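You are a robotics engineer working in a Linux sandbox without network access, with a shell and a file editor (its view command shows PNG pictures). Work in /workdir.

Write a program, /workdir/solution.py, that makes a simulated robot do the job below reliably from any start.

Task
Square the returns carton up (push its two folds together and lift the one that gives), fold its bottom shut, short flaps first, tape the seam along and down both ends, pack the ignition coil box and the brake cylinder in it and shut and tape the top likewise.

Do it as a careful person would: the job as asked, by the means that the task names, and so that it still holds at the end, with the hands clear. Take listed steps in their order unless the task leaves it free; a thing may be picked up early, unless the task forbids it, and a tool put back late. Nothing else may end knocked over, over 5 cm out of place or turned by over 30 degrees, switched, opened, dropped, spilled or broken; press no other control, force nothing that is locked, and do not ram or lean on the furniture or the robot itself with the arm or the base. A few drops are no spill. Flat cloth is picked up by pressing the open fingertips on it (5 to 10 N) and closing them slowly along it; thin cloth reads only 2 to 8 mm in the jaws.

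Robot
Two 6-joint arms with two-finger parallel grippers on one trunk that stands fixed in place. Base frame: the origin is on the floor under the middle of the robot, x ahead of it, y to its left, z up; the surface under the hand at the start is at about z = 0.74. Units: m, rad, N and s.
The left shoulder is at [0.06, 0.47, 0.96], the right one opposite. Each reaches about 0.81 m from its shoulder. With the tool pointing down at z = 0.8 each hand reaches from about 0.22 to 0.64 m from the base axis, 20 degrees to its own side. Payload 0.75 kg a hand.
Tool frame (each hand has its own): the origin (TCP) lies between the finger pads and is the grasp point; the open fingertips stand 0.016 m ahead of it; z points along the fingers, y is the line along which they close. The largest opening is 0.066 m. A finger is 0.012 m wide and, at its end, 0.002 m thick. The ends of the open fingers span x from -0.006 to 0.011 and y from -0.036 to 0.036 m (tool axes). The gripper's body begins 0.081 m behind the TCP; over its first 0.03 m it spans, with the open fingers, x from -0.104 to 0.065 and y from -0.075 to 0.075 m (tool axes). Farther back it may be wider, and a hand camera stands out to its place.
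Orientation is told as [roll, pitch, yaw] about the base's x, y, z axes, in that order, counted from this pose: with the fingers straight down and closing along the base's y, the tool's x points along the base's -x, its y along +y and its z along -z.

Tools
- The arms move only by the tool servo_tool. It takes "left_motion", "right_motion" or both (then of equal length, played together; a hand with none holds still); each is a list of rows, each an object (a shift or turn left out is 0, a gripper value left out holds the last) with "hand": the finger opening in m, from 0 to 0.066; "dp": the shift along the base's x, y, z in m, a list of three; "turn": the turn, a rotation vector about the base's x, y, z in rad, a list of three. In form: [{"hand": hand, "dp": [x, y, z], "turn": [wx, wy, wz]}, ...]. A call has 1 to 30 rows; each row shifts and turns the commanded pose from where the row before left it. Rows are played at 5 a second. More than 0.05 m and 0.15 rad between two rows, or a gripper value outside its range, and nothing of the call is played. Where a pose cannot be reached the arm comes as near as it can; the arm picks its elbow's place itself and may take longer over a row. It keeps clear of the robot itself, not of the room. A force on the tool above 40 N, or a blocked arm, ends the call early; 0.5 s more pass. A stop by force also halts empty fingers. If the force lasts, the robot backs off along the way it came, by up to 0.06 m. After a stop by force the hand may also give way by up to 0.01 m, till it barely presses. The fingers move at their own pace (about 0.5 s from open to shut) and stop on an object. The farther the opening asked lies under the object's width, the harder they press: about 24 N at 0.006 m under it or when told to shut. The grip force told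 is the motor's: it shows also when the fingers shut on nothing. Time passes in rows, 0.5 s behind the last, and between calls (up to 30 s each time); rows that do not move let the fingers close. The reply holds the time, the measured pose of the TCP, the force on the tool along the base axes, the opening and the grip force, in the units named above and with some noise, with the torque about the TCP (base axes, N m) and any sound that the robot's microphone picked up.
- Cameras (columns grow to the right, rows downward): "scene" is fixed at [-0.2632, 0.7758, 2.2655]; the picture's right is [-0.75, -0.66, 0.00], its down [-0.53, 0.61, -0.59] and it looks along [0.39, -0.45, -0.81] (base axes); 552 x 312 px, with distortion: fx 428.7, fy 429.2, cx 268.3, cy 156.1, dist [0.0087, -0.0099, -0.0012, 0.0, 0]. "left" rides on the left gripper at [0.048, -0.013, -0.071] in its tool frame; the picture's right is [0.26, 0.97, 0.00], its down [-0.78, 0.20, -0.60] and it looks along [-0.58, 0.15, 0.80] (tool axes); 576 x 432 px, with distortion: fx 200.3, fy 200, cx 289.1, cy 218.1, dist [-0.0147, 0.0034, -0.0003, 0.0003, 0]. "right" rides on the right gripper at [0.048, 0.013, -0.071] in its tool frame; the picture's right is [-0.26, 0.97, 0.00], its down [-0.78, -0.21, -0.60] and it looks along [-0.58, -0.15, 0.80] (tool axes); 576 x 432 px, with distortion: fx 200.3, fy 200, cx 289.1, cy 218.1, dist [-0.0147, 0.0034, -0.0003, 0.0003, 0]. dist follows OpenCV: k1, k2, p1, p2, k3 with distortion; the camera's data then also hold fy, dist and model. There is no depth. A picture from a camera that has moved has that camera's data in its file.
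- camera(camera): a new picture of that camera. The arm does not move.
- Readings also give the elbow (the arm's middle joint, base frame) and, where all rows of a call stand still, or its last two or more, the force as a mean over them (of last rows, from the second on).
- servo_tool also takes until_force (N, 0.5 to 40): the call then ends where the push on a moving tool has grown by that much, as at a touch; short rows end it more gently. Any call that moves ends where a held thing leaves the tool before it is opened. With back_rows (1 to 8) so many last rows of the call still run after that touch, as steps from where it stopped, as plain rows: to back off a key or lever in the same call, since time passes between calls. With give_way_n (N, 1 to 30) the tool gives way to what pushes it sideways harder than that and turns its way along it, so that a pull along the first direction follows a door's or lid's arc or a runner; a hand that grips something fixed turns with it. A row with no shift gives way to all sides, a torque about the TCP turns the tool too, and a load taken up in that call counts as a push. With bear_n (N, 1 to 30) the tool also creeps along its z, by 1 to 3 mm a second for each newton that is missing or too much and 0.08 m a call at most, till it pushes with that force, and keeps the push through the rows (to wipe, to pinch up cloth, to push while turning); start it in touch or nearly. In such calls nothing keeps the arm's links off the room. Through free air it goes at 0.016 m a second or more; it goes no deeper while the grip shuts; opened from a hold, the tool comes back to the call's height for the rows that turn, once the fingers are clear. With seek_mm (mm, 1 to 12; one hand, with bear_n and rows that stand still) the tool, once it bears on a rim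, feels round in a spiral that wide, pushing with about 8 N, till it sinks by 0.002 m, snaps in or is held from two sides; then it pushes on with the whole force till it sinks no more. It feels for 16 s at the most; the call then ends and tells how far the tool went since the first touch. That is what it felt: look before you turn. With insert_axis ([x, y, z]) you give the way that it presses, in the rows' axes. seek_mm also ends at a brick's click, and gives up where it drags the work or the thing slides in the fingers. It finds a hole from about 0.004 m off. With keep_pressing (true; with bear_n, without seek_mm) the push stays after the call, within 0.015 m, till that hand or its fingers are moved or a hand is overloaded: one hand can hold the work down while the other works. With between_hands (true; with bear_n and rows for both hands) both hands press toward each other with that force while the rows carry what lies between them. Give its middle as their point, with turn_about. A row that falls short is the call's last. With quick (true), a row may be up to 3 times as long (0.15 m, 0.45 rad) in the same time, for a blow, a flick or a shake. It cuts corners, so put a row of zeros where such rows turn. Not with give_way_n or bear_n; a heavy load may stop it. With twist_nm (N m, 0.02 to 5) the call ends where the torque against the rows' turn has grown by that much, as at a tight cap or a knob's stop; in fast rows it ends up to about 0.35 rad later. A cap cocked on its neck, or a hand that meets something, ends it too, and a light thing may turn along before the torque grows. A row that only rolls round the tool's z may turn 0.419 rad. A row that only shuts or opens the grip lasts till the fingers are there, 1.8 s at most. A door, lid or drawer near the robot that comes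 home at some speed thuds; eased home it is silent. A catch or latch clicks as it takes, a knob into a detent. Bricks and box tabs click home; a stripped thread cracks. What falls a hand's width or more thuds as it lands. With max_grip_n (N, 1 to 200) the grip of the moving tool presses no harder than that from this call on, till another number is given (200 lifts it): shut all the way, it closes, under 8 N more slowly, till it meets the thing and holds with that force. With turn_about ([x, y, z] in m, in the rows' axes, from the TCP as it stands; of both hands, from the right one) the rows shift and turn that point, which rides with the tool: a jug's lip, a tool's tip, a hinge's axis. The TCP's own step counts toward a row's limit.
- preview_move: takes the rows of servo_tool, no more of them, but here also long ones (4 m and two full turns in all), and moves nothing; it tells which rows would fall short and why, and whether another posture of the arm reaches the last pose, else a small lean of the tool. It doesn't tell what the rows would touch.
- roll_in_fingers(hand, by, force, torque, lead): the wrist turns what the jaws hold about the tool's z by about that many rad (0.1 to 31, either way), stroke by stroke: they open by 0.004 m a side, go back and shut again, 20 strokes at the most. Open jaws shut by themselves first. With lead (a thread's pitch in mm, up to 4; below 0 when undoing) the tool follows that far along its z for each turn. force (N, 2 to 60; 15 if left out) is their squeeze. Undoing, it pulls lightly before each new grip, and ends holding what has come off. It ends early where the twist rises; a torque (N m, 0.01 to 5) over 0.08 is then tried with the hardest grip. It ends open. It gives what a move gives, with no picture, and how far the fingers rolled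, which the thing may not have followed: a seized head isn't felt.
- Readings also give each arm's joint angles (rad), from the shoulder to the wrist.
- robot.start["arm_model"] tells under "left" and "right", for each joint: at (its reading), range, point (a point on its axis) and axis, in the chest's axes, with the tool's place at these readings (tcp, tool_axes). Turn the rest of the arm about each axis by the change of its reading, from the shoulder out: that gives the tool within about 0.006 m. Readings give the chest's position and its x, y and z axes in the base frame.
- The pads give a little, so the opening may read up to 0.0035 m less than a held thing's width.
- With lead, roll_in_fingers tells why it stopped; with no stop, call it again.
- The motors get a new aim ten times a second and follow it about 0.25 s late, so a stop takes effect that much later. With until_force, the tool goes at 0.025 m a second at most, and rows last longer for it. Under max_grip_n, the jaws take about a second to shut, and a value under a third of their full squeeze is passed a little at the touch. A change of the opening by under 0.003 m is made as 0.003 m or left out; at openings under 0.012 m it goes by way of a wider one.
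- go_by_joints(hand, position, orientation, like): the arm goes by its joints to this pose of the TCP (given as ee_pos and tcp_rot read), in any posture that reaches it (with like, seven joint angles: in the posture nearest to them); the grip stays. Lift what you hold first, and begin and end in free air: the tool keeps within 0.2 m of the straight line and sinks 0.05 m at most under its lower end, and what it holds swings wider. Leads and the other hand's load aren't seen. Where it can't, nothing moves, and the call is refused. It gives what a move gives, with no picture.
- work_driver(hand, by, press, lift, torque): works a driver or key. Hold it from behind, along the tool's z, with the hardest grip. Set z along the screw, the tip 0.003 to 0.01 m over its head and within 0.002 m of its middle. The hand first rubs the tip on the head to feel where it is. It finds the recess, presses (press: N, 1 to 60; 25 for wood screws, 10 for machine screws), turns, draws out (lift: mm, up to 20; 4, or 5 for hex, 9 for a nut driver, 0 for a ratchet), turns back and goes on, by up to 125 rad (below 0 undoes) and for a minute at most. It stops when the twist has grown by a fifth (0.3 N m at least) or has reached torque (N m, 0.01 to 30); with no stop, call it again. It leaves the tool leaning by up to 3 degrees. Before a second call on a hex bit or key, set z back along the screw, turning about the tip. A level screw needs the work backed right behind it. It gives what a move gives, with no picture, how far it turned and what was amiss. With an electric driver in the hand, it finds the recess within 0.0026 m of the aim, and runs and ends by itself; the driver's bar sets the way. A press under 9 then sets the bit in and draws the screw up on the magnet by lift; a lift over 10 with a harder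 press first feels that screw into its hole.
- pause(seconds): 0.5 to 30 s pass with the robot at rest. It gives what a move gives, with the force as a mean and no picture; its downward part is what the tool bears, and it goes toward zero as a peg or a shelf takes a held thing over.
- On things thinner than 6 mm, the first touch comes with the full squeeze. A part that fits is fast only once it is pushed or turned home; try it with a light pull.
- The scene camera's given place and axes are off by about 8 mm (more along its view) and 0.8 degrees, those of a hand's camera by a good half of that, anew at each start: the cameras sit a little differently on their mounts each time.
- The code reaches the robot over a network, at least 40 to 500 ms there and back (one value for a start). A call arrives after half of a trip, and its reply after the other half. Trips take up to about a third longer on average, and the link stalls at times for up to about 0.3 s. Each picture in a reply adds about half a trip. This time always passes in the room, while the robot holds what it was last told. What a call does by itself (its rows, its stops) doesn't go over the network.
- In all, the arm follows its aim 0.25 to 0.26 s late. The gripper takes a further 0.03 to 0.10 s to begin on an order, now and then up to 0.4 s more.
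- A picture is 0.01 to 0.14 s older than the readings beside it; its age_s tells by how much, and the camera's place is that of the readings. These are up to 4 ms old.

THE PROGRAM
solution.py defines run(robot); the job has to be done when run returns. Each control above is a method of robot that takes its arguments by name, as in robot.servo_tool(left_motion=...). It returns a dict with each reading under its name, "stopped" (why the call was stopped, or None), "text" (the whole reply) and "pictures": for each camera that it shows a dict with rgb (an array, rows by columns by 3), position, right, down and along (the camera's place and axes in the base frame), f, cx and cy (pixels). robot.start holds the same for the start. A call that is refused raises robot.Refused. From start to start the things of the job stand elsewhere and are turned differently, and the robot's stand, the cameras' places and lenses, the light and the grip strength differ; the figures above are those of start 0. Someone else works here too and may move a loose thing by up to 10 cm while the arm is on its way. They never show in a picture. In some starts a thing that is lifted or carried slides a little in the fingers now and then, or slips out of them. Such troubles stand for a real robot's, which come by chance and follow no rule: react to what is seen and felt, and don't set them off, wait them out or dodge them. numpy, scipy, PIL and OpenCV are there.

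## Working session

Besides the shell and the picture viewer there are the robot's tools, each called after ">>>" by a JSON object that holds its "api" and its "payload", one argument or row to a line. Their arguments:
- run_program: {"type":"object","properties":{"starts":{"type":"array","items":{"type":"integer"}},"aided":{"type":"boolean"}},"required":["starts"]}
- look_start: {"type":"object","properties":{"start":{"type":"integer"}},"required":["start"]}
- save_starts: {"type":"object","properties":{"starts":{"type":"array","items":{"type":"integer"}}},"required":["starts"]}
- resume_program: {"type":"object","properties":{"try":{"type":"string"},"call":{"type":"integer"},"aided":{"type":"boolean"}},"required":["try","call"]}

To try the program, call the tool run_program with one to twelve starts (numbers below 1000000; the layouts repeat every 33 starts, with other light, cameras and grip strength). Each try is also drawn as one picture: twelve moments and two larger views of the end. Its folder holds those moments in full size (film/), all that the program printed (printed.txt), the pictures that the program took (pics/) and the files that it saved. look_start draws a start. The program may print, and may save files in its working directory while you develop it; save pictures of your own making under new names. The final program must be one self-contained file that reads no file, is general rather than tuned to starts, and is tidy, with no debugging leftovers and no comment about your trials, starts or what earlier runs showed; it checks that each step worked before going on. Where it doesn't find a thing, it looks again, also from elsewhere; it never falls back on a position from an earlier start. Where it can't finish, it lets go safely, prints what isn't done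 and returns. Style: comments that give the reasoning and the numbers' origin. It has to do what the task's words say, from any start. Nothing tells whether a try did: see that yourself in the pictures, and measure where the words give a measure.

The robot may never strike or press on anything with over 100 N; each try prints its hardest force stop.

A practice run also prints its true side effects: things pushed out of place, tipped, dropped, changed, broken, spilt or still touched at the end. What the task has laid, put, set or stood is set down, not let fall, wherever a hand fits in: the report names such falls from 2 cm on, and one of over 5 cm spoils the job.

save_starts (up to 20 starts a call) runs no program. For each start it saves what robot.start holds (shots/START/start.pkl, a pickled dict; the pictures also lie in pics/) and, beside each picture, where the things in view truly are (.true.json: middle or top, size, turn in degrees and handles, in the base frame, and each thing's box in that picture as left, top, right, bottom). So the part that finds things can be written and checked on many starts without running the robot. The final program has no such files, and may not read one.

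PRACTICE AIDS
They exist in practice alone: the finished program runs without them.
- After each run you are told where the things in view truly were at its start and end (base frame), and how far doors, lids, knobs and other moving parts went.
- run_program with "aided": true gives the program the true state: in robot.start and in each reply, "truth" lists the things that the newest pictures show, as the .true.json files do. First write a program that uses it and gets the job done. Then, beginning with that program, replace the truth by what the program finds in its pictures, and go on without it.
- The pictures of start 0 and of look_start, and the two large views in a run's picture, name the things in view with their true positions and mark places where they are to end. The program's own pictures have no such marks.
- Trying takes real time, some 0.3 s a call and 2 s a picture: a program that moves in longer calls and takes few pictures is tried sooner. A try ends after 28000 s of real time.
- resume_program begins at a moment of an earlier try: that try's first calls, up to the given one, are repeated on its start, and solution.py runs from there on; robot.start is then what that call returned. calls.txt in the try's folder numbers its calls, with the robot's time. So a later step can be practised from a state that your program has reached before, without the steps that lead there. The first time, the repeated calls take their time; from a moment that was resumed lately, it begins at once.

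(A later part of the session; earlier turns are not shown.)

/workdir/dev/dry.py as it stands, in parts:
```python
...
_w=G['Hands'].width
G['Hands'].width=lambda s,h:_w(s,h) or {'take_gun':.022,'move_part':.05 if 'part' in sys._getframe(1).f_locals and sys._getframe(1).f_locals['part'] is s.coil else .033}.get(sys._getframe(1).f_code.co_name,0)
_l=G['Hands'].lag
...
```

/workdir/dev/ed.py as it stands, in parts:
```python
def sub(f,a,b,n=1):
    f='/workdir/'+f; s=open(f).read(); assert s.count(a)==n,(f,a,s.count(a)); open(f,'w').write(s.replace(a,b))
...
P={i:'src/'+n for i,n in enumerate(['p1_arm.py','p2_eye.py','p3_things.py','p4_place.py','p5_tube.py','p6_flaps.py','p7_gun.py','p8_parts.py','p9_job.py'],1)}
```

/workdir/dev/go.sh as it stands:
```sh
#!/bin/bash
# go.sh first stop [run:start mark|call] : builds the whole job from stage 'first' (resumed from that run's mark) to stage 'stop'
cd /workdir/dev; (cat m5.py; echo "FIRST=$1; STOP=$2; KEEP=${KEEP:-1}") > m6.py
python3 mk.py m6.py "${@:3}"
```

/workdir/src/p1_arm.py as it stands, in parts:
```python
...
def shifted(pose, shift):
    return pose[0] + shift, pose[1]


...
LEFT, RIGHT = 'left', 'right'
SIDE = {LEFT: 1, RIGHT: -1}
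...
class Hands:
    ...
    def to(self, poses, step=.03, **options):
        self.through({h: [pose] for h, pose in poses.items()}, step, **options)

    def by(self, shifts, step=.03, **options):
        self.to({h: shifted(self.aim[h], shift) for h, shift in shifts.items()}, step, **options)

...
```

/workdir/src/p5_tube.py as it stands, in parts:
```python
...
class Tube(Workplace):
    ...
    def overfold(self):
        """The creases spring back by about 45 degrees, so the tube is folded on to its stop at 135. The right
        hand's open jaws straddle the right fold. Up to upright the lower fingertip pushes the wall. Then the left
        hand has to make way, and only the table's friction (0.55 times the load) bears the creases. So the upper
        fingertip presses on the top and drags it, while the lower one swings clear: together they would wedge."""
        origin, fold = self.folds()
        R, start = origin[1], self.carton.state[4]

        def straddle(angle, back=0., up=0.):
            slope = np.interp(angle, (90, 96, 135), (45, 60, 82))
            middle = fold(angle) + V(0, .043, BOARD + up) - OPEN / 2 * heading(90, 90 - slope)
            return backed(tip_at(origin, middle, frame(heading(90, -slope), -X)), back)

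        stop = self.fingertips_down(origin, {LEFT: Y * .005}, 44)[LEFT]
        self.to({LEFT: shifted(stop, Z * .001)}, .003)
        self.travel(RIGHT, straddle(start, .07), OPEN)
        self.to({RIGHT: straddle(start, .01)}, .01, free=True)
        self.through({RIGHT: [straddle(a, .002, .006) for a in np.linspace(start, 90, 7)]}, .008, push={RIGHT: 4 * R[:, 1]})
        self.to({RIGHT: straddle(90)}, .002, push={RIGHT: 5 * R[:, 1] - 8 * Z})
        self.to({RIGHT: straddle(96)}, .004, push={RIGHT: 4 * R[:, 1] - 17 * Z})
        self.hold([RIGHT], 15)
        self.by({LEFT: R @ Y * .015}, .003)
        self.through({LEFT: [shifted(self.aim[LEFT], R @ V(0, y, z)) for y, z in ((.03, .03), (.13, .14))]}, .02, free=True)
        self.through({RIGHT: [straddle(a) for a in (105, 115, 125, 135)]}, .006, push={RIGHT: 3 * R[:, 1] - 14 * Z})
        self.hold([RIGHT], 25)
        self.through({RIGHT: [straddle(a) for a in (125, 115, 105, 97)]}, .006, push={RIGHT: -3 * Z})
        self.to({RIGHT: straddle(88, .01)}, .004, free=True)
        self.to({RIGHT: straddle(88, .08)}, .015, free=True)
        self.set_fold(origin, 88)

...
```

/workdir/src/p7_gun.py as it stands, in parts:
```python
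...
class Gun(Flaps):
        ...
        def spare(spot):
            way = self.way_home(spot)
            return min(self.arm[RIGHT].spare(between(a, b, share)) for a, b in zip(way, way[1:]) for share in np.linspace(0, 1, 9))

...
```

```bash
cd /workdir; cat runs/101_start49/log.txt | cut -c1-260; echo; grep -n -A40 'square' runs/101_start49/loud.txt | head -90 | cut -c1-220
```

```text
===== 0 finding the things
  NOTE #23 ["right hand out of reach, approached as far as the arm can: row 11 (row 11: the arm would meet the robot's body; short by 0.006 m and 0.017 rad)"]
!! TROUBLE get_bearings a move was cut short (out of reach)
- get_bearings #29 t61
calib [(82, 82), (33, 34), (5, 15), (33, 34), (27, 33), (51, 57), (47, 48), (49, 54), (44, 48), (48, 49), (38, 50), (21, 22), (40, 42), (27, 34), (21, 34), (24, 24), (25, 27), (16, 16), (34, 36), (25, 28)] [ 0.261  -0.1409  5.0925] [  3  -3   0  14   3 -79   0
  leaflet foot [ 0.47 -0.28 -8.  ] 385.0
  survey tape gun [ 0.4213 -0.7098 14.333 ] 0.77
  survey ignition coil box [  0.552    0.158  -18.8494] 0.63
  survey brake cylinder [ 0.4387  0.2853 59.6701] 0.65
===== 1 making room beside the carton
- clear_table #95 t212
  find ignition coil box [  0.5496   0.1565 -18.6137] 0.77
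  plan ignition coil box [  0.5496   0.1565 -18.6137] [ 0.54  0.26 90.  ] 0.0175 [ 0.26  0.   -0.97] [1.3  1.29]
  still there ignition coil box 0.95 2128
- clear_table #121 t257
  find ignition coil box [ 0.5434  0.2573 90.1474] 0.79
===== 2 making room beside the carton
- clear_table #126 t265
  find brake cylinder [ 0.4378  0.2825 59.869 ] 0.86
  plan brake cylinder [ 0.4378  0.2825 59.869 ] [0.66 0.28 0.  ] -0.0051 [ 0.26 -0.33 -0.91] [0.9  1.39]
  still there brake cylinder 0.82 1025
  NOTE #137 ['stopped in row 3 (left hand): the held thing left the tool'] w 0,0
!! TROUBLE clear_table a move was cut short (stopped in row 3 (left hand): the held thing left the tool; the commanded pose is now the measured one)
- clear_table #143 t302
  find brake cylinder [ 0.4418  0.279  61.0368] 0.86
  plan brake cylinder [ 0.4418  0.279  61.0368] [0.66 0.28 0.  ] -0.0051 [ 0.26 -0.33 -0.91] [0.91 1.39]
  still there brake cylinder 0.83 1027
!! TROUBLE clear_table the brake cylinder is not between the fingers
- clear_table #161 t341
  find brake cylinder [ 0.4487  0.2764 66.3296] 0.87
  plan brake cylinder [ 0.4487  0.2764 66.3296] [0.66 0.28 0.  ] -0.0051 [ 0.26 -0.33 -0.91] [0.94 1.39]
  still there brake cylinder 0.85 1021
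- clear_table #189 t388
  find brake cylinder [0.6663 0.2781 0.5115] 0.85
===== 3 squaring the carton
- square_up #194 t397
  see_carton 0.99 87 [-25, -20, 86]
   model  c(261,-142,747) y5.1 W2.1 [0 0 0 0 0 0 0 0] | true c(264,-138,747) y5.5 W2 b:l0,r0,b0 t:l0,r0,f0,b0
- square_up #214 t444
  see_carton 0.87 123 [-18, 105]
   model  c(341,-9,747) y-5.2 W2.1 [ 0  0  0  0  0  0 -1  0] | true c(342,-4,747) y-5.0 W2 b:l0,r0,f0,b0 t:l0,r0,f0,b0
- square_up #241 t500
  see_carton 0.95 135 [128]
   model  c(342,1,784) y-5.7 W28.2 [0 0 1 0 0 1 0 0] | true c(344,5,784) y-5.0 W27.7 b:l0,r0,f0,b0 t:l0,r0,b0
!! TROUBLE square_up the right hand cannot reach [0.35 0.08 0.88]
- square_up #268 t560
  see_carton 0.96 140 [-68, 134, -34]
   model  c(354,89,795) y-6.9 W37.2 [0 0 0 1 0 1 0 0] | true c(353,93,796) y-6.7 W37.8 b:l0,r0,f0,b0 t:l0,r0,b0
- square_up #287 t596
  see_carton 0.9 132 [-2, 117]
   model  c(339,2,746) y-0.5 W1.5 [ 0  0  1  0  0  1 -1  0] | true c(340,8,747) y-0.2 W2 b:l0,r0,f0,b0 t:l0,r0,f0,b0
- square_up #318 t655
  see_carton 0.92 127 [116]
   model  c(338,11,783) y-1.2 W27.4 [0 0 1 0 0 1 0 0] | true c(340,14,782) y-0.5 W27 b:l0,r0,f0,b0 t:l0,r0,f0,b0
!! TROUBLE square_up the right hand cannot reach [0.34 0.09 0.88]
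- square_up #345 t715
  see_carton 0.95 144 [-80, -2, 137]
   model  c(341,86,797) y-2.1 W38.5 [ 0  0  1  1  0  1  0 -1] | true c(342,90,796) y-1.7 W38.3 b:l0,r0,f0,b0 t:l0,r0,b0
- square_up #364 t752
  see_carton 0.89 131 [-2, 115]
   model  c(341,-1,746) y-0.5 W1.6 [0 0 1 0 0 1 0 0] | true c(340,6,747) y-0.2 W2 b:l0,r0,f0,b0 t:l0,r0,f0,b0
- square_up #396 t812
  see_carton 0.92 128 [117]
   model  c(340,9,784) y-1.3 W28.4 [0 0 1 1 0 1 0 0] | true c(342,13,784) y-0.7 W27.9 b:l0,r0,f0,b0 t:l0,r0,f0,b0
!! TROUBLE square_up the right hand cannot reach [0.34 0.09 0.88]
- square_up #423 t872
  see_carton 0.38 40 [-85, -87, -25]
  see_carton 0.84 245 [200, 191]
   model  c(343,85,796) y-2.4 W37.6 [ 0  0  0  1  0  1  0 -1] | true c(344,89,796) y-1.9 W37.8 b:l0,r0,f0,b0 t:l0,r0,f0,b0
- square_up #445 t925
  see_carton 0.91 134 [-16, 121]
   model  c(343,3,747) y-1.6 W1.7 [0 0 1 1 0 1 0 0] | true c(344,9,747) y-1.2 W2 b:l0,r0,f0,b0 t:l0,r0,f0,b0
- square_up #475 t984
  see_carton 0.94 129 [121]
   model  c(343,12,784) y-2.1 W28.0 [0 0 1 1 0 1 0 0] | true c(344,16,783) y-1.7 W27.6 b:l0,r0,f0,b0 t:l0,r0,f0,b0
!! TROUBLE square_up the right hand cannot reach [0.35 0.09 0.89]
===== 12 end

169:- square_up #194 t397
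170-#195 look>travel L(130,30,950) e1,3,1 F-1,-7,-3 w0 c(264,-138,747) y5.5 W2 b:l0,r0,b0 t:l0,r0,f0,b0
171-#197 look>travel R(130,-245,995) e-1,2,-1 F0,4,2 w0 c(264,-138,747) y5.5 W2 b:l0,r0,b0 t:l0,r0,f0,b0
172-  see_carton 0.99 87 [-25, -20, 86]
173-   model  c(261,-142,747) y5.1 W2.1 [0 0 0 0 0 0 0 0] | true c(264,-138,747) y5.5 W2 b:l0,r0,b0 t:l0,r0,f0,b0
174-#200 park>travel L(350,418,1090) e0,-2,0 F1,0,-4 w0 c(264,-138,747) y5.5 W2 b:l0,r0,b0 t:l0,r0,f0,b0
175-#201 park>travel R(350,-421,1090) e0,-1,0 F-5,-1,-5 w0 r(275,-257,745) W2 b:r0,b0 t:r0,b0
176-#202 drag_flat>travel L(285,22,823) e-1,1,2 F-4,8,1 w66 c(264,-138,747) y5.5 W2 b:l0,r0,b0 t:l0,r0,f0,b0
177-#203 drag_flat>travel R(276,-301,822) e1,0,1 F2,2,4 w66 c(264,-138,747) y5.5 W2 b:l0,r0,b0 t:l0,r0,f0,b0
178:#204 square_up>drag_flat L(287,20,774) e1,-1,-2 F0,-1,2 w66 R(274,-301,777) e-1,0,1 F2,1,3 w66 c(264,-138,747) y5.5 W2 b:l0,r0,b0 t:l0,r0,f0,b0
179-#205 drag_flat>touch L(287,20,772) e0,-1,-1 F1,0,3 w66 R(274,-301,775) e-1,0,1 F1,1,4 w66 c(264,-138,747) y5.5 W2 b:l0,r0,b0 t:l0,r0,f0,b0
180-#206 drag_flat>touch L(287,21,768) e0,0,-3 F-1,1,2 w66 R(274,-300,772) e-2,1,1 F2,1,3 w66 c(264,-138,747) y5.5 W2 b:l0,r0,b0 t:l0,r0,f0,b0
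181-#207 drag_flat>touch L(287,21,767) e0,0,-2 F0,-1,2 w66 R(273,-301,769) e-2,0,1 F0,0,3 w66 c(264,-138,747) y5.5 W2 b:l0,r0,b0 t:l0,r0,f0,b0
182-#208 drag_flat>touch L(287,21,765) e0,0,-1 F-2,4,7 w66 R(274,-300,768) e-1,1,2 F-1,-1,14 w65 c(264,-138,747) y5.5 W2 b:l0,r0,b0 t:l0,r0,f0,b0
183-#209 drag_flat>touch L(287,21,765) e0,-1,1 F-2,5,11 w66 R(274,-300,768) e-1,1,5 F-2,-2,21 w65 c(264,-138,747) y5.5 W2 b:l0,r0,b0 t:l0,r0,f0,b0
184-#210 drag_flat>touch L(287,21,765) e0,-1,4 F-3,6,14 w66 c(264,-138,747) y5.3 W2 b:l0,r0,b0 t:l0,r0,f0,b0
185:#211 square_up>drag_flat L(287,21,764) e0,0,-1 F-4,4,17 w66 R(274,-300,768) e-1,1,0 F-3,-4,13 w65 c(264,-138,747) y5.3 W2 b:l0,r0,b0 t:l0,r0,f0,b0
186:#212 square_up>drag_flat L(385,162,766) e-1,-1,1 F3,-6,8 w66 R(335,-156,768) e1,-2,0 F-6,-10,14 w65 c(341,-4,747) y-4.8 W2 b:l0,r0,b0 t:l0,r0,f0,b0
187:#213 square_up>drag_flat L(385,162,766) e-1,-1,1 F2,-3,1 w66 R(335,-156,768) e1,-1,0 F-3,-4,6 w66 c(342,-4,747) y-4.5 W2 b:l0,r0,b0 t:l0,r0,f0,b0
188:#214 square_up>drag_flat L(387,161,864) e2,-2,0 F1,-1,-5 w66 R(333,-155,868) e-2,0,0 F0,0,-4 w66 c(342,-4,747) y-5.0 W2 b:l0,r0,b0 t:l0,r0,f0,b0
189:- square_up #214 t444
190-#215 look>travel L(245,129,1004) e-1,1,-2 F3,-5,1 w0 c(342,-4,747) y-5.0 W2 b:l0,r0,b0 t:l0,r0,f0,b0
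191-#217 look>travel R(234,-109,1005) e-1,0,-1 F3,7,0 w0 c(342,-4,747) y-5.0 W2 b:l0,r0,f0,b0 t:l0,r0,f0,b0
192-  see_carton 0.87 123 [-18, 105]
193-   model  c(341,-9,747) y-5.2 W2.1 [ 0  0  0  0  0  0 -1  0] | true c(342,-4,747) y-5.0 W2 b:l0,r0,f0,b0 t:l0,r0,f0,b0
194-#219 park>travel L(351,418,1089) e1,-2,-1 F-4,0,-4 w0 c(342,-4,747) y-5.0 W2 b:l0,r0,f0,b0 t:l0,r0,f0,b0
195-#220 park>travel R(352,-419,1092) e2,1,2 F-1,0,-4 w0 b: t:
196-#221 fingertips_down>travel L(360,221,792) e-2,0,-1 F1,1,2 w0 c(342,-4,747) y-5.0 W2 b:l0,r0,f0,b0 t:l0,r0,f0,b0
197-#222 fingertips_down>travel R(321,-239,793) e1,-1,1 F2,0,3 w0 c(342,-4,747) y-5.0 W2 b:l0,r0,f0,b0 t:l0,r0,f0,b0
198-#223 open_flat>fingertips_down L(363,217,759) e2,0,1 F-4,1,4 w0 R(319,-235,757) e-2,-1,-1 F-4,-2,5 w0 c(342,-4,747) y-5.0 W2 b:l0,r0,f0,b0 t:l0,r0,f0,b0
199-#224 fingertips_down>touch L(363,216,757) e2,0,1 F-3,2,3 w0 R(319,-234,755) e-1,0,-1 F-4,-2,4 w0 c(342,-4,747) y-5.0 W2 b:l0,r0,f0,b0 t:l0,r0,f0,b0
200-#225 fingertips_down>touch L(362,217,754) e1,0,0 F-3,3,4 w0 R(319,-235,752) e-1,0,-1 F-3,-2,4 w0 c(342,-4,747) y-5.0 W2 b:l0,r0,f0,b0 t:l0,r0,f0,b0
201-#226 fingertips_down>touch L(363,217,754) e2,0,3 F-8,8,13 w0 R(320,-234,752) e0,0,2 F-6,-8,13 w0 c(342,-4,747) y-5.0 W2 b:l0,r0,f0,b0 t:l0,r0,f0,b0
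202-#227 fingertips_down>touch L(363,217,753) e2,0,5 F-9,9,18 w0 R(320,-234,752) e0,0,3 F-12,-14,26 w0 c(342,-4,747) y-5.0 W2 b:l0,r0,f0,b0 t:l0,r0,f0,b0
203:#228 square_up>open_flat L(362,217,754) e2,4,0 F-3,5,5 w0 R(320,-230,760) e0,0,0 F0,0,-5 w0 c(342,-4,747) y-5.0 W2 b:l0,r0,f0,b0 t:l0,r0,f0,b0
204:#229 square_up>open_flat L(360,204,754) e0,-5,1 F-4,2,3 w0 R(320,-224,761) e-1,2,1 F-3,-2,1 w0 c(341,-6,747) y-4.8 W2 b:l0,r0,f0,b0 t:l0,r0,f0,b0
205:#230 square_up>open_flat L(360,204,754) e0,-5,1 F-2,4,2 w0 R(321,-224,761) e0,2,1 F-2,-5,1 w0 c(342,-6,747) y-4.5 W2 b:l0,r0,f0,b0 t:l0,r0,f0,b0
206:#231 square_up>open_flat L(361,204,754) e1,-5,1 F-1,14,3 w0 R(319,-223,763) e-2,3,0 F0,-12,-6 w0 c(341,-5,748) y-4.8 W3 b:l0,r0,f0,b0 t:l0,r0,f0,b0
207:#232 square_up>open_flat L(362,204,755) e1,-5,1 F-1,12,2 w0 R(322,-219,792) e1,4,2 F4,-8,0 w0 c(342,-3,762) y-4.5 W12.5 b:l0,r0,f0,b0 t:l0,r0,f0,b0
208:#233 square_up>open_flat L(362,204,755) e1,-5,2 F1,6,2 w0 R(323,-208,827) e1,3,1 F-1,-6,-4 w0 c(343,2,780) y-4.8 W25 b:l0,r0,f0,b0 t:l0,r0,f0,b0
209:#234 square_up>open_flat L(362,204,755) e2,-5,1 F1,4,2 w0 R(324,-187,864) e0,-1,1 F0,-2,-5 w0 c(344,13,798) y-5.0 W37.5 b:l0,r0,f0,b0 t:l0,r0,f0,b0
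210:#235 square_up>open_flat L(362,204,754) e2,-4,1 F-1,3,3 w0 R(328,-155,892) e0,-1,-1 F-1,-3,-5 w0 c(345,29,813) y-4.7 W53.4 b:l0,r0,f0,b0 t:l0,r0,f0,b0
211:#236 square_up>open_flat L(362,205,754) e2,-4,1 F0,2,0 w0 R(332,-116,914) e1,-1,0 F-5,-7,1 w0 c(347,49,823) y-4.5 W68.8 b:l0,r0,f0,b0 t:l0,r0,f0,b0
212:#237 square_up>open_flat L(362,205,754) e2,-4,1 F-1,2,2 w0 R(336,-71,924) e1,0,1 F-5,-5,2 w0 c(348,70,828) y-4.7 W84.7 b:l0,r0,f0,b0 t:l0,r0,f0,b0
213:#238 square_up>open_flat R(336,-70,925) e1,1,1 F-3,-5,1 w0 c(348,72,828) y-4.7 W85.1 b:l0,r0,f0,b0 t:l0,r0,f0,b0
214:#239 square_up>open_flat R(321,-205,830) e-2,1,0 F-1,1,1 w0 c(344,5,784) y-5.0 W27.7 b:l0,r0,f0,b0 t:l0,r0,f0,b0
215:#240 square_up>open_flat L(363,247,763) e-1,-2,0 F5,-2,-6 w0 R(318,-246,839) e-1,1,-1 F6,4,-4 w0 c(344,5,784) y-5.0 W27.7 b:l0,r0,f0,b0 t:l0,r0,f0,b0
216:#241 square_up>open_flat L(364,246,844) e1,-2,0 F-1,0,-5 w0 R(319,-246,919) e0,0,-1 F0,0,-5 w0 c(344,5,784) y-5.0 W27.7 b:l0,r0,f0,b0 t:l0,r0,f0,b0
217:- square_up #241 t500
218-#242 look>travel L(247,122,1040) e-1,0,1 F2,0,-3 w0 c(344,5,784) y-5.0 W27.7 b:l0,r0,f0,b0 t:l0,r0,f0,b0
219-#244 look>travel R(237,-114,1039) e0,1,0 F0,0,-3 w0 c(344,5,784) y-5.0 W27.7 b:l0,r0,f0,b0 t:l0,r0,f0,b0
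220-  see_carton 0.95 135 [128]
221-   model  c(342,1,784) y-5.7 W28.2 [0 0 1 0 0 1 0 0] | true c(344,5,784) y-5.0 W27.7 b:l0,r0,f0,b0 t:l0,r0,b0
222-#246 park>travel L(349,421,1090) e-1,1,0 F-4,0,-4 w0 c(344,5,784) y-5.0 W27.7 b:l0,r0,f0,b0 t:l0,r0,b0
223-#247 park>travel R(350,-419,1092) e0,1,2 F-6,-2,-5 w0 c(344,5,784) y-5.0 W27.7 b:l0 t:l0,r0,b0
224-#248 fingertips_down>travel L(364,223,790) e0,-1,-1 F1,0,3 w0 c(344,5,784) y-5.0 W27.7 b:l0,r0,f0,b0 t:l0,r0,b0
225-#249 overfold>fingertips_down L(364,221,758) e0,2,1 F-4,2,5 w0 c(344,5,784) y-5.0 W27.7 b:l0,r0,f0,b0 t:l0,r0,b0
226-#250 fingertips_down>touch L(365,220,756) e1,0,1 F-4,3,4 w0 c(344,5,784) y-5.0 W27.7 b:l0,r0,f0,b0 t:l0,r0,b0
227-#251 fingertips_down>touch L(365,219,753) e1,0,1 F-3,2,4 w0 c(344,5,784) y-5.0 W27.7 b:l0,r0,f0,b0 t:l0,r0,b0
228-#252 fingertips_down>touch L(364,220,752) e1,0,3 F-7,5,12 w0 c(344,5,784) y-5.0 W27.7 b:l0,r0,f0,b0 t:l0,r0,b0
229-#253 fingertips_down>touch L(365,220,753) e2,0,6 F-10,8,20 w0 c(344,5,784) y-5.0 W27.7 b:l0,r0,f0,b0 t:l0,r0,b0
230:#254 square_up>overfold L(365,219,753) e2,7,-1 F-4,10,6 w0 c(344,5,784) y-5.0 W27.7 b:l0,r0,f0,b0 t:l0,r0,b0
231-#255 overfold>travel R(318,-235,866) e-1,-1,0 F0,0,3 w66 c(344,5,784) y-5.0 W27.7 b:l0,r0,f0,b0 t:l0,r0,b0
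232:#256 square_up>overfold R(322,-192,823) e-1,-1,-1 F-4,-4,4 w66 c(344,5,784) y-5.0 W27.7 b:l0,r0,f0,b0 t:l0,r0,b0
233:#257 square_up>overfold R(339,-36,913) e1,1,0 F-5,-7,1 w66 c(351,82,829) y-5.4 W87.8 b:l0,r0,f0,b0 t:l0,r0,b0
234:#258 square_up>overfold R(338,-33,905) e0,2,-1 F2,0,10 w66 c(351,82,829) y-5.7 W88.3 b:l0,r0,f0,b0 t:l0,r0,b0
235:#259 square_up>overfold R(340,-17,912) e0,2,-3 F-3,-5,14 w66 c(352,92,829) y-5.6 W94.5 b:l0,r0,f0,b0 t:l0,r0,b0
236:#260 square_up>overfold R(340,-16,913) e0,3,-1 F-2,-4,14 w66 c(352,92,829) y-5.6 W94.6 b:l0,r0,f0,b0 t:l0,r0,b0
237:#261 square_up>overfold L(365,226,755) e0,-1,1 F4,-2,-6 w0 c(352,92,828) y-5.6 W94.4 b:l0,r0,f0,b0 t:l0,r0,b0
238:#262 square_up>overfold L(378,356,896) e1,-1,2 F1,0,-5 w0 c(352,92,828) y-5.6 W94.5 b:l0,r0,f0,b0 t:l0,r0,b0
239:#262 square_up>overfold R(341,-16,913) e1,3,-1 F-2,-4,14 w66 c(352,92,828) y-5.6 W94.5 b:l0,r0,f0,b0 t:l0,r0,b0
240:!! TROUBLE square_up the right hand cannot reach [0.35 0.08 0.88]
241-#263 retreat>retreat L(378,356,896) e0,0,1 F1,-1,-6 w0 c(352,92,828) y-5.7 W94.5 b:l0,r0,f0,b0 t:l0,r0,b0
242-#264 retreat>retreat R(340,-15,913) e0,1,0 F-5,-6,0 w66 c(352,92,828) y-5.6 W94.9 b:l0,r0,f0,b0 t:l0,r0,b0
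243-#265 retreat>retreat L(380,378,1015) e0,1,-2 F1,0,-4 w0 c(357,122,820) y-6.4 W64.8 b:l0,r0,f0,b0 t:l0,r0,b0
244-#266 retreat>retreat R(340,-31,1038) e1,0,-1 F1,1,-5 w66 c(353,93,796) y-6.7 W37.8 b:l0,r0,f0,b0 t:l0,r0,b0
245-#267 park>travel L(350,420,1091) e0,0,1 F2,0,-3 w0 c(353,93,796) y-6.7 W37.8 b:l0,r0,f0,b0 t:l0,r0,b0
246-#268 park>travel R(352,-419,1089) e2,1,-1 F7,1,3 w0 l(367,213,797) W37.8 b:l0,f0 t:l0
247:- square_up #268 t560
248-#269 look>travel L(249,125,1044) e1,0,1 F3,-5,2 w0 c(353,93,796) y-6.7 W37.8 b:l0,r0,f0,b0 t:l0,r0,b0
249-#271 look>travel R(236,-112,1046) e-1,0,3 F3,6,3 w0 c(353,93,796) y-6.7 W37.8 b:l0,r0,f0,b0 t:l0,r0,b0
250-  see_carton 0.96 140 [-68, 134, -34]
251-   model  c(354,89,795) y-6.9 W37.2 [0 0 0 1 0 1 0 0] | true c(353,93,796) y-6.7 W37.8 b:l0,r0,f0,b0 t:l0,r0,b0
252-#273 park>travel L(350,419,1089) e0,-1,-1 F-4,1,-5 w0 c(353,93,796) y-6.7 W37.8 b:l0,r0,f0,b0 t:l0,r0,b0
253-#274 park>travel R(349,-419,1088) e-1,1,-2 F-5,-1,-4 w0 l(367,213,797) W37.8 b:l0,f0 t:l0
254-#275 drag_flat>travel L(372,245,917) e-1,-2,0 F0,0,3 w66 c(353,93,796) y-6.7 W37.8 b:l0,r0,f0,b0 t:l0,r0,b0
255-#276 drag_flat>travel R(333,-69,919) e-2,1,1 F-6,-7,-2 w66 c(353,93,796) y-6.7 W37.8 b:l0,r0,f0,b0 t:l0,r0,b0
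256:#277 square_up>drag_flat L(374,248,775) e1,1,-1 F0,-2,4 w66 R(334,-70,778) e0,0,2 F1,1,4 w66 c(354,86,751) y-7.2 W5.2 b:l0,r0,f0,b0 t:l0,r0,b0
257-#278 drag_flat>touch L(374,250,773) e1,2,-1 F0,-1,2 w66 R(334,-70,775) e-1,0,2 F1,3,2 w66 c(354,86,750) y-7.2 W4.3 b:l0,r0,f0,b0 t:l0,r0,b0
258-#279 drag_flat>touch L(374,250,771) e1,2,0 F1,-1,3 w66 R(334,-71,772) e-1,-1,1 F-1,2,2 w66 c(354,86,748) y-7.2 W3 b:l0,r0,f0,b0 t:l0,r0,b0
```

```bash
cd /workdir; for d in runs/09[678]_start* runs/101_start*; do echo -n "$(basename $d) "; awk '/===== 3/,/===== 4/' $d/log.txt | grep -E 'model|TROUBLE' | sed -E 's/ +model +(c\([^)]*\) y[-0-9.]+ W[0-9]+).*/\1/' | tr '\n' '|' | cut -c1-230; echo; done | grep -E 'c\(3[0-9]+,-?[0-9]{1,2},74' 
```

```text
097_start16 c(263,-143,747) y5.3 W1|c(344,-27,747) y-8.3 W2|c(345,-18,785) y-9.2 W29|c(351,42,829) y-10.2 W91|
098_start16 c(261,-143,747) y5.4 W1|c(347,-26,747) y-8.0 W2|c(343,-51,747) y-6.1 W1|c(343,-15,747) y-3.7 W2|c(347,-8,783) y-3.6 W27|!! TROUBLE square_up the right hand cannot reach [0.35 0.08 0.88]|c(345,61,793) y-5.8 W35|c(342,-26,747) y-4.4
098_start24 c(337,-54,747) y-4.0 W2|c(354,-162,747) y-0.0 W2|c(356,-155,781) y-0.8 W25|c(357,-85,829) y-0.9 W91|
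101_start49 c(261,-142,747) y5.1 W2|c(341,-9,747) y-5.2 W2|c(342,1,784) y-5.7 W28|!! TROUBLE square_up the right hand cannot reach [0.35 0.08 0.88]|c(354,89,795) y-6.9 W37|c(339,2,746) y-0.5 W1|c(338,11,783) y-1.2 W27|!! TROUBLE square_up the
```

```bash
cd /workdir; cat src/p1_arm.py
```

```text
import contextlib
import copy
import functools
import itertools
import math
import re

import cv2
import numpy as np
from scipy.ndimage import map_coordinates
from scipy.optimize import minimize
from scipy.spatial.transform import Rotation

# ---------------------------------------------------------------------------------------------- geometry

rad, norm = np.radians, np.linalg.norm


def V(*values):
    return np.array(values, float)


X, Y, Z = np.eye(3)
DOWN = np.diag([-1., 1, -1])  # the tool's axes at roll = pitch = yaw = 0


def unit(v):
    return v / norm(v)


def turn(w):
    return cv2.Rodrigues(np.array(w, float))[0]


def turn_between(A, B):
    return Rotation.from_matrix(B @ A.T).as_rotvec()


def about(axis, degrees):
    return turn(axis * rad(degrees))


def heading(azimuth, elevation):
    """The unit vector with these angles in degrees: azimuth from x toward y, elevation upward."""
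    a, e = rad(azimuth), rad(elevation)
    return V(math.cos(a) * math.cos(e), math.sin(a) * math.cos(e), math.sin(e))


def frame(z, x):
    """Axes with this z, and with an x as near to the given one as can be."""
    z = unit(z)
    x = unit(x - z * (x @ z))
    return np.column_stack([x, np.cross(z, x), z])


def between(a, b, share):
    """A pose is a pair (place, axes)."""
    return a[0] + (b[0] - a[0]) * share, turn(turn_between(a[1], b[1]) * share) @ a[1]


def shifted(pose, shift):
    return pose[0] + shift, pose[1]


def backed(pose, distance):
    return shifted(pose, -distance * pose[1][:, 2])


def chain(a, b):
    return a[0] + a[1] @ b[0], a[1] @ b[1]


def inverse(pose):
    return -pose[1].T @ pose[0], pose[1].T


def steps_needed(a, b, shift, angle):
    return int(max(norm(b[0] - a[0]) / shift, norm(turn_between(a[1], b[1])) / angle)) + 1


def stack(rows):
    return tuple(np.array(column) for column in zip(*rows))


def block(low, high):
    return (V(*low) + high) / 2, np.eye(3), (V(*high) - low) / 2


def corners(box):
    return box[0] + (V(*itertools.product((-1, 1), repeat=3)) * box[2]) @ box[1].T


def box_distance(points, boxes):
    """From each point to each box. Boxes are (middles, axes, half sizes)."""
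    middle, axes, half = boxes
    out = abs(np.einsum('nbi,bij->nbj', points[:, None] - middle, axes)) - half
    return norm(np.maximum(out, 0), axis=2) + np.minimum(out.max(2), 0)


class Trouble(Exception):
    """A step did not work and may be tried again; the text says why."""


class GiveUp(Exception):
    """A step has been tried as often as is worth while."""


# ---------------------------------------------------------------------------------------------- one arm

LEFT, RIGHT = 'left', 'right'
SIDE = {LEFT: 1, RIGHT: -1}
TIP, OPEN = .016, .066
# Link lengths and joint ranges as in robot.start['arm_model']. The third of the seven readings never moves.
UPPER, UPPER_BEND, FORE, HAND = math.hypot(.3, .05955), math.atan2(.05955, .3), .3, .1999
Q_MIN, Q_MAX = V(-3.054, -1.815, .035, -3.054, -1.832, -3.054), V(3.054, 1.221, 3.106, 3.054, 2.199, 3.054)


class Arm:
    """Kinematics. 'Told' poses are what the motors say; true ones include the errors found by calibrate()."""

    # How large the errors may be: joint zeros, shoulder shift and tilt, camera shift and turn on its mount.
    SPREAD = V(.012, .012, .012, .04, .02, .05, *[.004] * 3, *[.005] * 3, *[.005] * 3, *[.007] * 3)

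    STIFFNESS = V(140, 280, 280, 110, 130, 50)  # N m a rad, from the forces read at known lags

    def __init__(self, hand):
        self.side = SIDE[hand]
        self.shoulder = V(.06, .47 * self.side, .96)
        self.error = np.zeros(18)

    def links(self, q):
        """The told TCP, tool axes, elbow and wrist."""
        m = -self.side
        base = turn(Z * m * q[0])
        elbow = self.shoulder + base @ V(math.sin(q[1] + UPPER_BEND), 0, math.cos(q[1] + UPPER_BEND)) * UPPER
        fore = base @ turn(Y * (q[1] + q[2]))
        wrist = elbow + fore[:, 2] * FORE
        R = fore @ turn(Z * m * q[3]) @ turn(Y * q[4]) @ turn(Z * m * q[5])
        return wrist + R[:, 2] * HAND, R, elbow, wrist

    def told(self, q):
        return self.links(q)[:2]

    def true(self, q, error=None):
        e = self.error if error is None else error
        p, R = self.told(q + e[:6])
        tilt = turn(e[9:12])
        return self.shoulder + e[6:9] + tilt @ (p - self.shoulder), tilt @ R

    def camera(self, q, mount, error=None):
        e = self.error if error is None else error
        p, R = self.true(q, e)
        return p + R @ (mount[0] + e[12:15]), R @ turn(e[15:18]) @ mount[1]

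    def joints(self, pose, margin=1):
        """The readings that put the tool truly at this pose, or None; with margin 0 right up to the arm's limits.
        The wrist always stays bent the way it starts, as the servo cannot pass through a straight wrist."""
        m, back = -self.side, turn(-self.error[9:12])
        R = back @ pose[1]
        w = back @ (pose[0] - self.shoulder - self.error[6:9]) - R[:, 2] * HAND
        d = norm(w)
        if not .1 < d < UPPER + FORE - .003 * margin:
            return None
        swing, slope = math.atan2(w[1], w[0]), math.atan2(math.hypot(w[0], w[1]), w[2])
        upper = slope - math.acos((UPPER ** 2 + d ** 2 - FORE ** 2) / (2 * UPPER * d))
        fore = slope + math.acos((FORE ** 2 + d ** 2 - UPPER ** 2) / (2 * FORE * d))
        W = (turn(Z * swing) @ turn(Y * fore)).T @ R
        q = V(m * swing, upper - UPPER_BEND, fore - upper + UPPER_BEND, m * math.atan2(W[1, 2], W[0, 2]),
              math.acos(np.clip(W[2, 2], -1, 1)), m * math.atan2(W[2, 1], -W[2, 0])) - self.error[:6]
        return q if np.minimum(q - Q_MIN, Q_MAX - q).min() > .025 * margin - .005 and q[4] > .08 * margin else None

    def spare(self, pose):
        """By how much the pose is within reach; a joint's 0.1 rad count as 0.01 m."""
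        q = self.joints(pose)
        if q is None:
            return -1
        return min(UPPER + FORE - norm(self.links(q + self.error[:6])[3] - self.shoulder), *np.r_[q - Q_MIN, Q_MAX - q, q[4]] / 10)

    def reaches(self, q):
        """How far out from the shoulder the elbow, the wrist and the TCP are."""
        p, _, elbow, wrist = self.links(q)
        return (np.array([elbow, wrist, p]) - self.shoulder) @ heading(np.degrees(-self.side * q[0]), 0)

    def strain(self, q, weight=0):
        """The moment about the shoulder, in kg m, of the arm's own weight and of a load in N. The motor lifts
        1.36 briskly and 1.46 only slowly; beyond that the arm stays behind till the call is stopped."""
        return self.reaches(q) @ V(.8, 1.2, .4 + weight / 10)

    def give(self, q):
        """How far each joint sags below its command and how far friction lets it trail (rad). Both grow with
        the weight's lever; the factors are a fit of readings against commands in free air."""
        (e, w, t), lever = self.reaches(q), self.strain(q)
        sag = V(0, .0223 * lever, .0168 * (w - e + .4 * (t - e)), 0, .0075 * (t - w), 0)
        return sag, V(.0028, .003 + .0127 * abs(lever), .0071, .0023, .0033, 0)

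    def yielding(self, q, force, point):
        """How far the joints' springs bend when the tool pushes with this force at this point of its own."""
        def place(q):
            p, R = self.told(q)
            return p + R @ point
        return (np.array([place(q + 1e-4 * d) for d in np.eye(6)]) - place(q)) @ force / 1e-4 / self.STIFFNESS

    def balls(self, q, width):
        """Balls (middles, radii) that fill the gripper and the forearm."""
        p, R = self.true(q)
        _, _, elbow, wrist = self.links(q + self.error[:6])
        rows = [(0, s * (width / 2 + y), z, r) for s in (1, -1)
                for y, z, r in ((0, .010, .006), (.003, -.004, .011), (.007, -.024, .018), (.01, -.055, .027))]
        rows += [(0, y, -.096, .022) for y in (-.056, -.02, .02, .056)] + [(0, 0, z, .04) for z in (-.13, -.17, -.21)]
        rows += [(-.045, 0, -.122, .034), (-.075, 0, -.122, .034), (.048, -.013 * self.side, -.09, .022)]
        rows = np.array(rows)
        fore = np.linspace(wrist, elbow, 7)[1:]
        return np.vstack([p + rows[:, :3] @ R.T, fore]), np.r_[rows[:, 3], [.045] * 6]


# ---------------------------------------------------------------------------------------------- both arms

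class Hands:
    """Moves the tools along true poses. The servo takes steps from its last command, so that command is kept
    here (sent), beside the pose that is wanted (aim). The joints are springs: the lag of the tool behind its
    aim tells how hard it presses, about 1.2 N a mm downward and 0.6 N a mm sideways."""

    def __init__(self, robot):
        self.robot, self.reply = robot, robot.start
        self.arm = {h: Arm(h) for h in SIDE}
        self.q, self.lead, self.sent, self.aim, self.push, self.heard = {}, {}, {}, {}, {}, ''
        self.holding = set()  # the hands that are meant to have something between their fingers
        self.nose = {h: Z * TIP for h in SIDE}  # the point that pushes, in the tool's axes
        self.burden = {h: (0 * Z, 0 * Z) for h in SIDE}  # the force that bears a held thing, and its middle
        for h in SIDE:
            self.take_over(h)

    def joints(self, h):
        return np.delete(self.reply[h + '_joint angles'], 2)

    def pose(self, h):
        return self.arm[h].true(self.joints(h))

    def width(self, h):
        return self.reply[h + '_width']

    def lag(self, h):
        return self.pose(h)[0] - self.aim[h][0]

    def take_over(self, h, stopped=False):
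        """Goes on from where the arm is. A stop sets the command there too; else it lies above by the sag."""
        arm, q = self.arm[h], self.joints(h)
        self.q[h], self.aim[h], self.lead[h], self.push[h] = q, self.pose(h), np.zeros(6), np.zeros(3)
        self.sent[h] = arm.told(q if stopped else q - arm.give(q)[0])

    def call(self, tool, **arguments):
        reply = getattr(self.robot, tool)(**arguments)
        if tool != 'camera':  # a picture comes without readings
            self.reply, self.heard = reply, self.heard + reply['text']
        return reply

    def commands(self, h, path, push):
        """For each pose the command that gets the tool there against sag and friction, while its push goes
        evenly over into the given one."""
        arm, q, lead, out = self.arm[h], self.q[h], self.lead[h], []
        margin = arm.joints(self.aim[h]) is not None  # an arm that has got to its limits must be let out again
        for pose, force in zip(path, np.linspace(self.push[h], push, len(path) + 1)[1:]):
            new = arm.joints(pose, margin)
            if new is None or abs(new - q).max() > 1.2:
                raise Trouble(f'the {h} hand cannot reach {np.round(pose[0], 2)}')
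            sag, friction = arm.give(new)
            q, lead = new, np.clip(lead + 6 * (new - q), -friction, friction)
            bend = sum(arm.yielding(q, *load) for load in ((force, self.nose[h]), self.burden[h]) if load[0].any())
            out.append((arm.told(q + lead - sag + bend), q, lead, pose, force))
        return out

    def send(self, commands, grip, options):
        """Sends the commands as rows within the servo's limits. The servo also stops where it thinks that a held
        thing has left the fingers; if they only brushed something or still hold it, both hands go on."""
        rows, before = [dict(self.sent)], dict(self.sent)
        for i in range(len(next(iter(commands.values())))):
            last = rows[-1]
            n = max(steps_needed(last[h], commands[h][i], .048, .145) for h in commands)
            rows += [{h: between(last[h], commands[h][i], (k + 1) / n) for h in commands} for k in range(n)]
        for first in range(1, len(rows), 30):
            motions = {h + '_motion': [] for h in commands}
            for row, h in itertools.product(rows[first:first + 30], commands):
                motions[h + '_motion'].append({'dp': (row[h][0] - self.sent[h][0]).tolist(),
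                                               'turn': turn_between(self.sent[h][1], row[h][1]).tolist()})
                self.sent[h] = row[h]
            for h in grip if first == 1 else ():
                motions[h + '_motion'][0]['hand'] = float(grip[h])
            widths = {h: self.width(h) for h in self.holding}
            reply = self.call('servo_tool', **motions, **options)
            if reply['stopped'] or 'as far as the arm can' in reply['text']:
                kept = dict(self.aim), dict(self.push)
                for h in SIDE if reply['stopped'] else commands:
                    self.take_over(h, bool(reply['stopped']))
                left = re.search(r'row (\d+) \((\w+) hand\): the held thing left', reply['stopped'] or '')
                if not left or any(self.width(h) < max(widths[h] - .005, .012) for h in widths):
                    raise Trouble(f"a move was cut short ({reply['stopped'] or 'out of reach'})")
                self.aim, self.push = kept
                rest = rows[min(first + int(left[1]) - 1, len(rows) - 1):]
                return self.send({h: [row.get(h, before[h]) for row in rest] for h in SIDE}, {}, options)

    def play(self, paths, grip=None, push=None, free=False, **options):
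        """Plays the hands' paths in step. free says that they end touching nothing, so that what lag is left
        can be taken out of the next command."""
        count = max(map(len, paths.values()))
        push = {h: np.zeros(3) if free else self.push[h] for h in paths} | (push or {})
        plans = {h: self.commands(h, path + path[-1:] * (count - len(path)), push[h]) for h, path in paths.items()}
        self.send({h: [entry[0] for entry in plan] for h, plan in plans.items()}, grip or {}, options)
        for h, plan in plans.items():
            _, self.q[h], self.lead[h], self.aim[h], self.push[h] = plan[-1]
        for h in paths if free else ():
            off = turn_between(self.aim[h][1], self.pose(h)[1])
            self.sent[h] = self.sent[h][0] + .7 * self.lag(h), turn(.7 * off) @ self.sent[h][1]

    def through(self, ways, step=.03, **options):
        """Straight lines through each hand's poses, at most step a row."""
        paths = {h: [self.aim[h]] for h in ways}
        for i in range(max(map(len, ways.values()))):
            ends = {h: (paths[h][-1], way[min(i, len(way) - 1)]) for h, way in ways.items()}
            n = max(steps_needed(a, b, step, min(.12, 8 * step)) for a, b in ends.values())
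            for h, (a, b) in ends.items():
                paths[h] += [between(a, b, (k + 1) / n) for k in range(n)]
        self.play({h: path[1:] for h, path in paths.items()}, **options)

    def to(self, poses, step=.03, **options):
        self.through({h: [pose] for h, pose in poses.items()}, step, **options)

    def by(self, shifts, step=.03, **options):
        self.to({h: shifted(self.aim[h], shift) for h, shift in shifts.items()}, step, **options)

    def hold(self, hands, rows=2, **options):
        self.play({h: [self.aim[h]] * rows for h in hands}, **options)

    def grip(self, widths, rows=3, **options):
        self.hold(widths, rows, grip=widths, **options)

    def press(self, push, rows=4):
        self.hold(push, rows, push=push)

    def touch(self, hands, direction=-Z, reach=.015):
        """Goes on in short steps till each tool stays behind, and makes that place its aim."""
        free = {h: self.lag(h) @ direction for h in hands}
        for _ in range(round(reach / .0025)):
            self.by({h: .0025 * direction for h in free})
            for h in [h for h in free if self.lag(h) @ direction < free[h] - .003]:
                self.aim[h] = shifted(self.aim[h], direction * (self.lag(h) @ direction))
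                self.q[h] = self.arm[h].joints(self.aim[h])
                del free[h]
            if not free:
                return
        raise Trouble('a hand met nothing where it should have touched')

    def settle(self, hands, within=.001):
        """Takes out what lag friction has left in free air."""
        for _ in range(4):
            if max(norm(self.lag(h)) for h in hands) > within:
                self.hold(hands, 1, free=True)

    def sweep(self, h, start, end):
        """Joint angles on the straight way from start to end, one for each row. An arm that is nearly stretched
        or near the end of its strength goes slowly, as it would else be stopped for force in free air."""
        qs, told, share = [start], self.arm[h].told, 0
        while share < 1:
            strain = self.arm[h].strain(qs[-1], self.burden[h][0][2])
            step = min(np.interp(qs[-1][2], (.55, .9), (.025, .13)), np.interp(strain, (1.3, 1.38), (.13, .02)))
            step /= abs(end - start).max() + 1e-6
            while steps_needed(told(qs[-1]), told(q := start + min(share + step, 1) * (end - start)), .04, .135) > 1:
                step *= .85
            qs.append(q)
            share += step
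        return qs[1:]
```

```bash
cd /workdir/dev; cat ed.py; cat > /tmp/e.py <<'EOF'
from ed import *
sub(P[5],'''        self.to({RIGHT: straddle(90)}, .002, push''','''        while self.arm[RIGHT].spare(straddle(135)) < .01 and origin[0][1] > .1:  # both hands slide it into reach
            origin = shifted(origin, -.02 * R[:, 1])
            self.by({h: -.02 * R[:, 1] for h in SIDE}, .005)
        self.to({RIGHT: straddle(90)}, .002, push''')
EOF
cp /tmp/e.py e_tmp.py; python3 e_tmp.py; sed -i "s/{'take_gun':.022,'move_part'/{'take_gun':.022,'take_part'/" dry.py; ./go.sh 0 99; python3 dry.py 400 2>&1 | grep -E 'TROUBLE|Error|calls|Stopped|real'; cd ..; cat src/p6_flaps.py; awk '/===== 7/,0' runs/101_start29/log.txt | cut -c1-250
```

```text
def sub(f,a,b,n=1):
    f='/workdir/'+f; s=open(f).read(); assert s.count(a)==n,(f,a,s.count(a)); open(f,'w').write(s.replace(a,b))
def span(f,a,b,new):
    f='/workdir/'+f; s=open(f).read(); assert s.count(a)==1,(f,a,s.count(a)); i=s.index(a); j=s.index(b,i) if b else len(s); open(f,'w').write(s[:i]+new+s[j:])
P={i:'src/'+n for i,n in enumerate(['p1_arm.py','p2_eye.py','p3_things.py','p4_place.py','p5_tube.py','p6_flaps.py','p7_gun.py','p8_parts.py','p9_job.py'],1)}
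 754 calls


# ---------------------------------------------------------------------------------------------- the flaps

END, EDGE = (LONG + BOARD) / 2, (SHORT + BOARD) / 2  # from the middle to the hinges of the short and long flaps


class Flaps(Tube):

    def top(self):
        """A frame in the middle of the standing carton's upper end, level with the long flaps' hinges."""
        p, R = self.carton.pose()
        return p + Z * HINGE[0], R

    def fold_pair(self, poses, normal, start, angles, wait):
        """Folds two flaps at once, so that the pushes cancel. poses(angle, radius) are the hands' on the flaps, and
        they push along normal(hand, angle). A hand that stays behind would slide to the hinge and lose its lever,
        so it then pushes harder. A crease keeps 0.6 of its angle once it has been held for some seconds."""
        for h, pose in poses(start, .08).items():
            self.travel(h, backed(pose, .06), 0)
        self.to(poses(start), .012, free=True)
        force = dict.fromkeys(SIDE, 6.)
        for angle in angles:
            self.to(poses(angle), .006, push={h: force[h] * normal(h, angle) for h in SIDE})
            behind = {h: -self.lag(h) @ normal(h, angle) for h in SIDE}
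            LOG('   fold', angle, np.round([*force.values()], 1), np.round([*behind.values()], 3))
            if max(behind.values()) > .016:  # a free flap leaves it 9 mm behind at most
                raise Trouble('a flap jams')
            force = {h: np.clip(force[h] + 400 * behind[h], 3, 15) for h in SIDE}
        self.hold(SIDE, 5 * wait)
        self.through({h: [poses(a)[h] for a in np.linspace(angles[-1], .4 * angles[-1], 4)] for h in SIDE}, .008, free=True)
        self.to({h: backed(self.aim[h], .1) for h in SIDE}, .02, free=True)

    def fold_short_flaps(self):
        """Folded to 154 degrees, which upright fingers just allow, they stay flat by themselves. The grippers'
        bodies, 0.1 m behind the tips, pass between the long flaps with only 10 mm to spare, so a hand whose tip
        has slid sideways leans back toward the middle."""
        top = self.top()

        def poses(angle, radius=.05):
            point = V(0, END, HINGE[1] - HINGE[0]) + radius * heading(-90, 90 - angle) + .005 * heading(90, angle)
            lean = np.interp(angle, (60, 130), (25, 0))
            slid = {h: np.clip(self.lag(h) @ top[1][:, 0], -.012, .012) for h in SIDE}
            return {h: tip_at(top, point * V(1, side, 1), frame(heading(-90 * side, lean - 90) + X * slid[h] / .1, -Y * side))
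                    for h, side in SIDE.items()}

        self.fold_pair(poses, lambda h, angle: -top[1] @ heading(90 * SIDE[h], angle), -18,
                       (15, 45, 75, 105, 130, 145, 156), 8)
        self.carton = self.carton.but(short=92)

    def fold_long_flaps(self, sense=1):
        """Inward, or with sense -1 outward, which makes room for the gripper. The left hand takes the near flap and
        the right hand the far one, each leaning to its own side."""
        top, now = self.top(), self.carton.state[[9 + FAR, 9 + NEAR]]
        if sense > 0:
            start, angles = now.min() - 16, [a for a in (-15, -2, 10, 18, 26, 34, 42, 52, 64, 77, 90) if a > now.min()]
        else:
            start, angles = now.max() + 14, (-8, -20, -32, -45)

        def poses(angle, radius=.068):
            point = V(-EDGE, -.015, 0) + radius * heading(0, 90 - angle) + .005 * sense * heading(180, angle)
            return {h: tip_at(top, point * V(side, side, 1), frame(heading(-90 * side, -48 if sense > 0 else -57), Z))
                    for h, side in SIDE.items()}

        self.fold_pair(poses, lambda h, angle: -sense * top[1] @ heading(90 + 90 * SIDE[h], angle), start, angles, 12)
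        self.carton = self.carton.but(long=.6 * angles[-1])

    def on_seam(self, height):
        return tip_at(self.top(), V(0, .045, height), frame(heading(-90, -46), Z))

    def on_near_flap(self, height):
        return tip_at(self.top(), V(-.064, .05, height), frame(-heading(137, 49), -Z))

    def hold_flaps(self):
        """The left hand's open fingers come down on both long flaps and press them flat."""
        self.travel(LEFT, self.on_seam(.08), OPEN)
        self.to({LEFT: self.on_seam(.055)}, .01, free=True)
        self.to({LEFT: self.on_seam(.006)}, .005, push={LEFT: -14 * Z})
        self.carton = self.carton.but(long=90)

    def anchor(self):
        """The left hand presses on the near flap, out of the gun's way, so that the carton does not slide."""
        self.travel(LEFT, self.on_near_flap(.04), 0)
        self.to({LEFT: self.on_near_flap(.011)}, .008, free=True)
        self.to({LEFT: self.on_near_flap(.005)}, .001, push={LEFT: -20 * Z})
===== 7 spreading the top flaps
- spread_flaps #595 t1315
  see_carton 0.89 95 [47, 83, 80]
   model  c(343,-1,792) y-4.2 W88.3 [90 92 87 92 -1  0  1  1] | true c(336,-1,792) y-3.1 W88.5 b:l94,r92,f90,b90 t:l0,r0,f0,b1
   fold -8 [6. 6.] [-0.001  0.002]
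   fold -20 [5.8 6.8] [0.003 0.005]
   fold -32 [7.2 8.8] [0.    0.004]
   fold -45 [ 7.2 10.5] [0.007 0.002]
- spread_flaps #612 t1360
  see_carton 0.83 101 [64, 81, 56]
   model  c(344,0,792) y-5.1 W88.4 [ 90  92  87  92 -13   0 -18   1] | true c(336,0,792) y-3.5 W88.5 b:l93,r92,f90,b90 t:l0,r0,f-24,b-18
   fold -8 [6. 6.] [-0.012 -0.014]
   fold -20 [3. 3.] [-0.002 -0.004]
   fold -32 [3. 3.] [0.002 0.001]
   fold -45 [3.7 3.4] [0.007 0.002]
- spread_flaps #629 t1410
  see_carton 0.79 95 [58, 69, 58]
   model  c(343,3,792) y-4.4 W88.8 [ 90  91  87  92 -14  -1 -18   0] | true c(336,2,792) y-3.3 W88.5 b:l92,r92,f90,b90 t:l0,r0,f-24,b-18
   fold -8 [6. 6.] [-0.012 -0.014]
   fold -20 [3. 3.] [-0.004 -0.004]
   fold -32 [3. 3.] [-0.     0.001]
   fold -45 [3.  3.4] [0.006 0.002]
- spread_flaps #646 t1459
  see_carton 0.76 94 [44, 65, 46]
   model  c(340,7,791) y-4.7 W89.0 [ 90  91  87  92 -15  -1 -18   0] | true c(334,6,792) y-3.0 W88.5 b:l92,r92,f90,b90 t:l0,r0,f-24,b-18
   fold -8 [6. 6.] [-0.011 -0.015]
   fold -20 [3. 3.] [-0.001 -0.005]
   fold -32 [3. 3.] [ 0.001 -0.   ]
   fold -45 [3.6 3. ] [0.007 0.003]
===== 12 end
```

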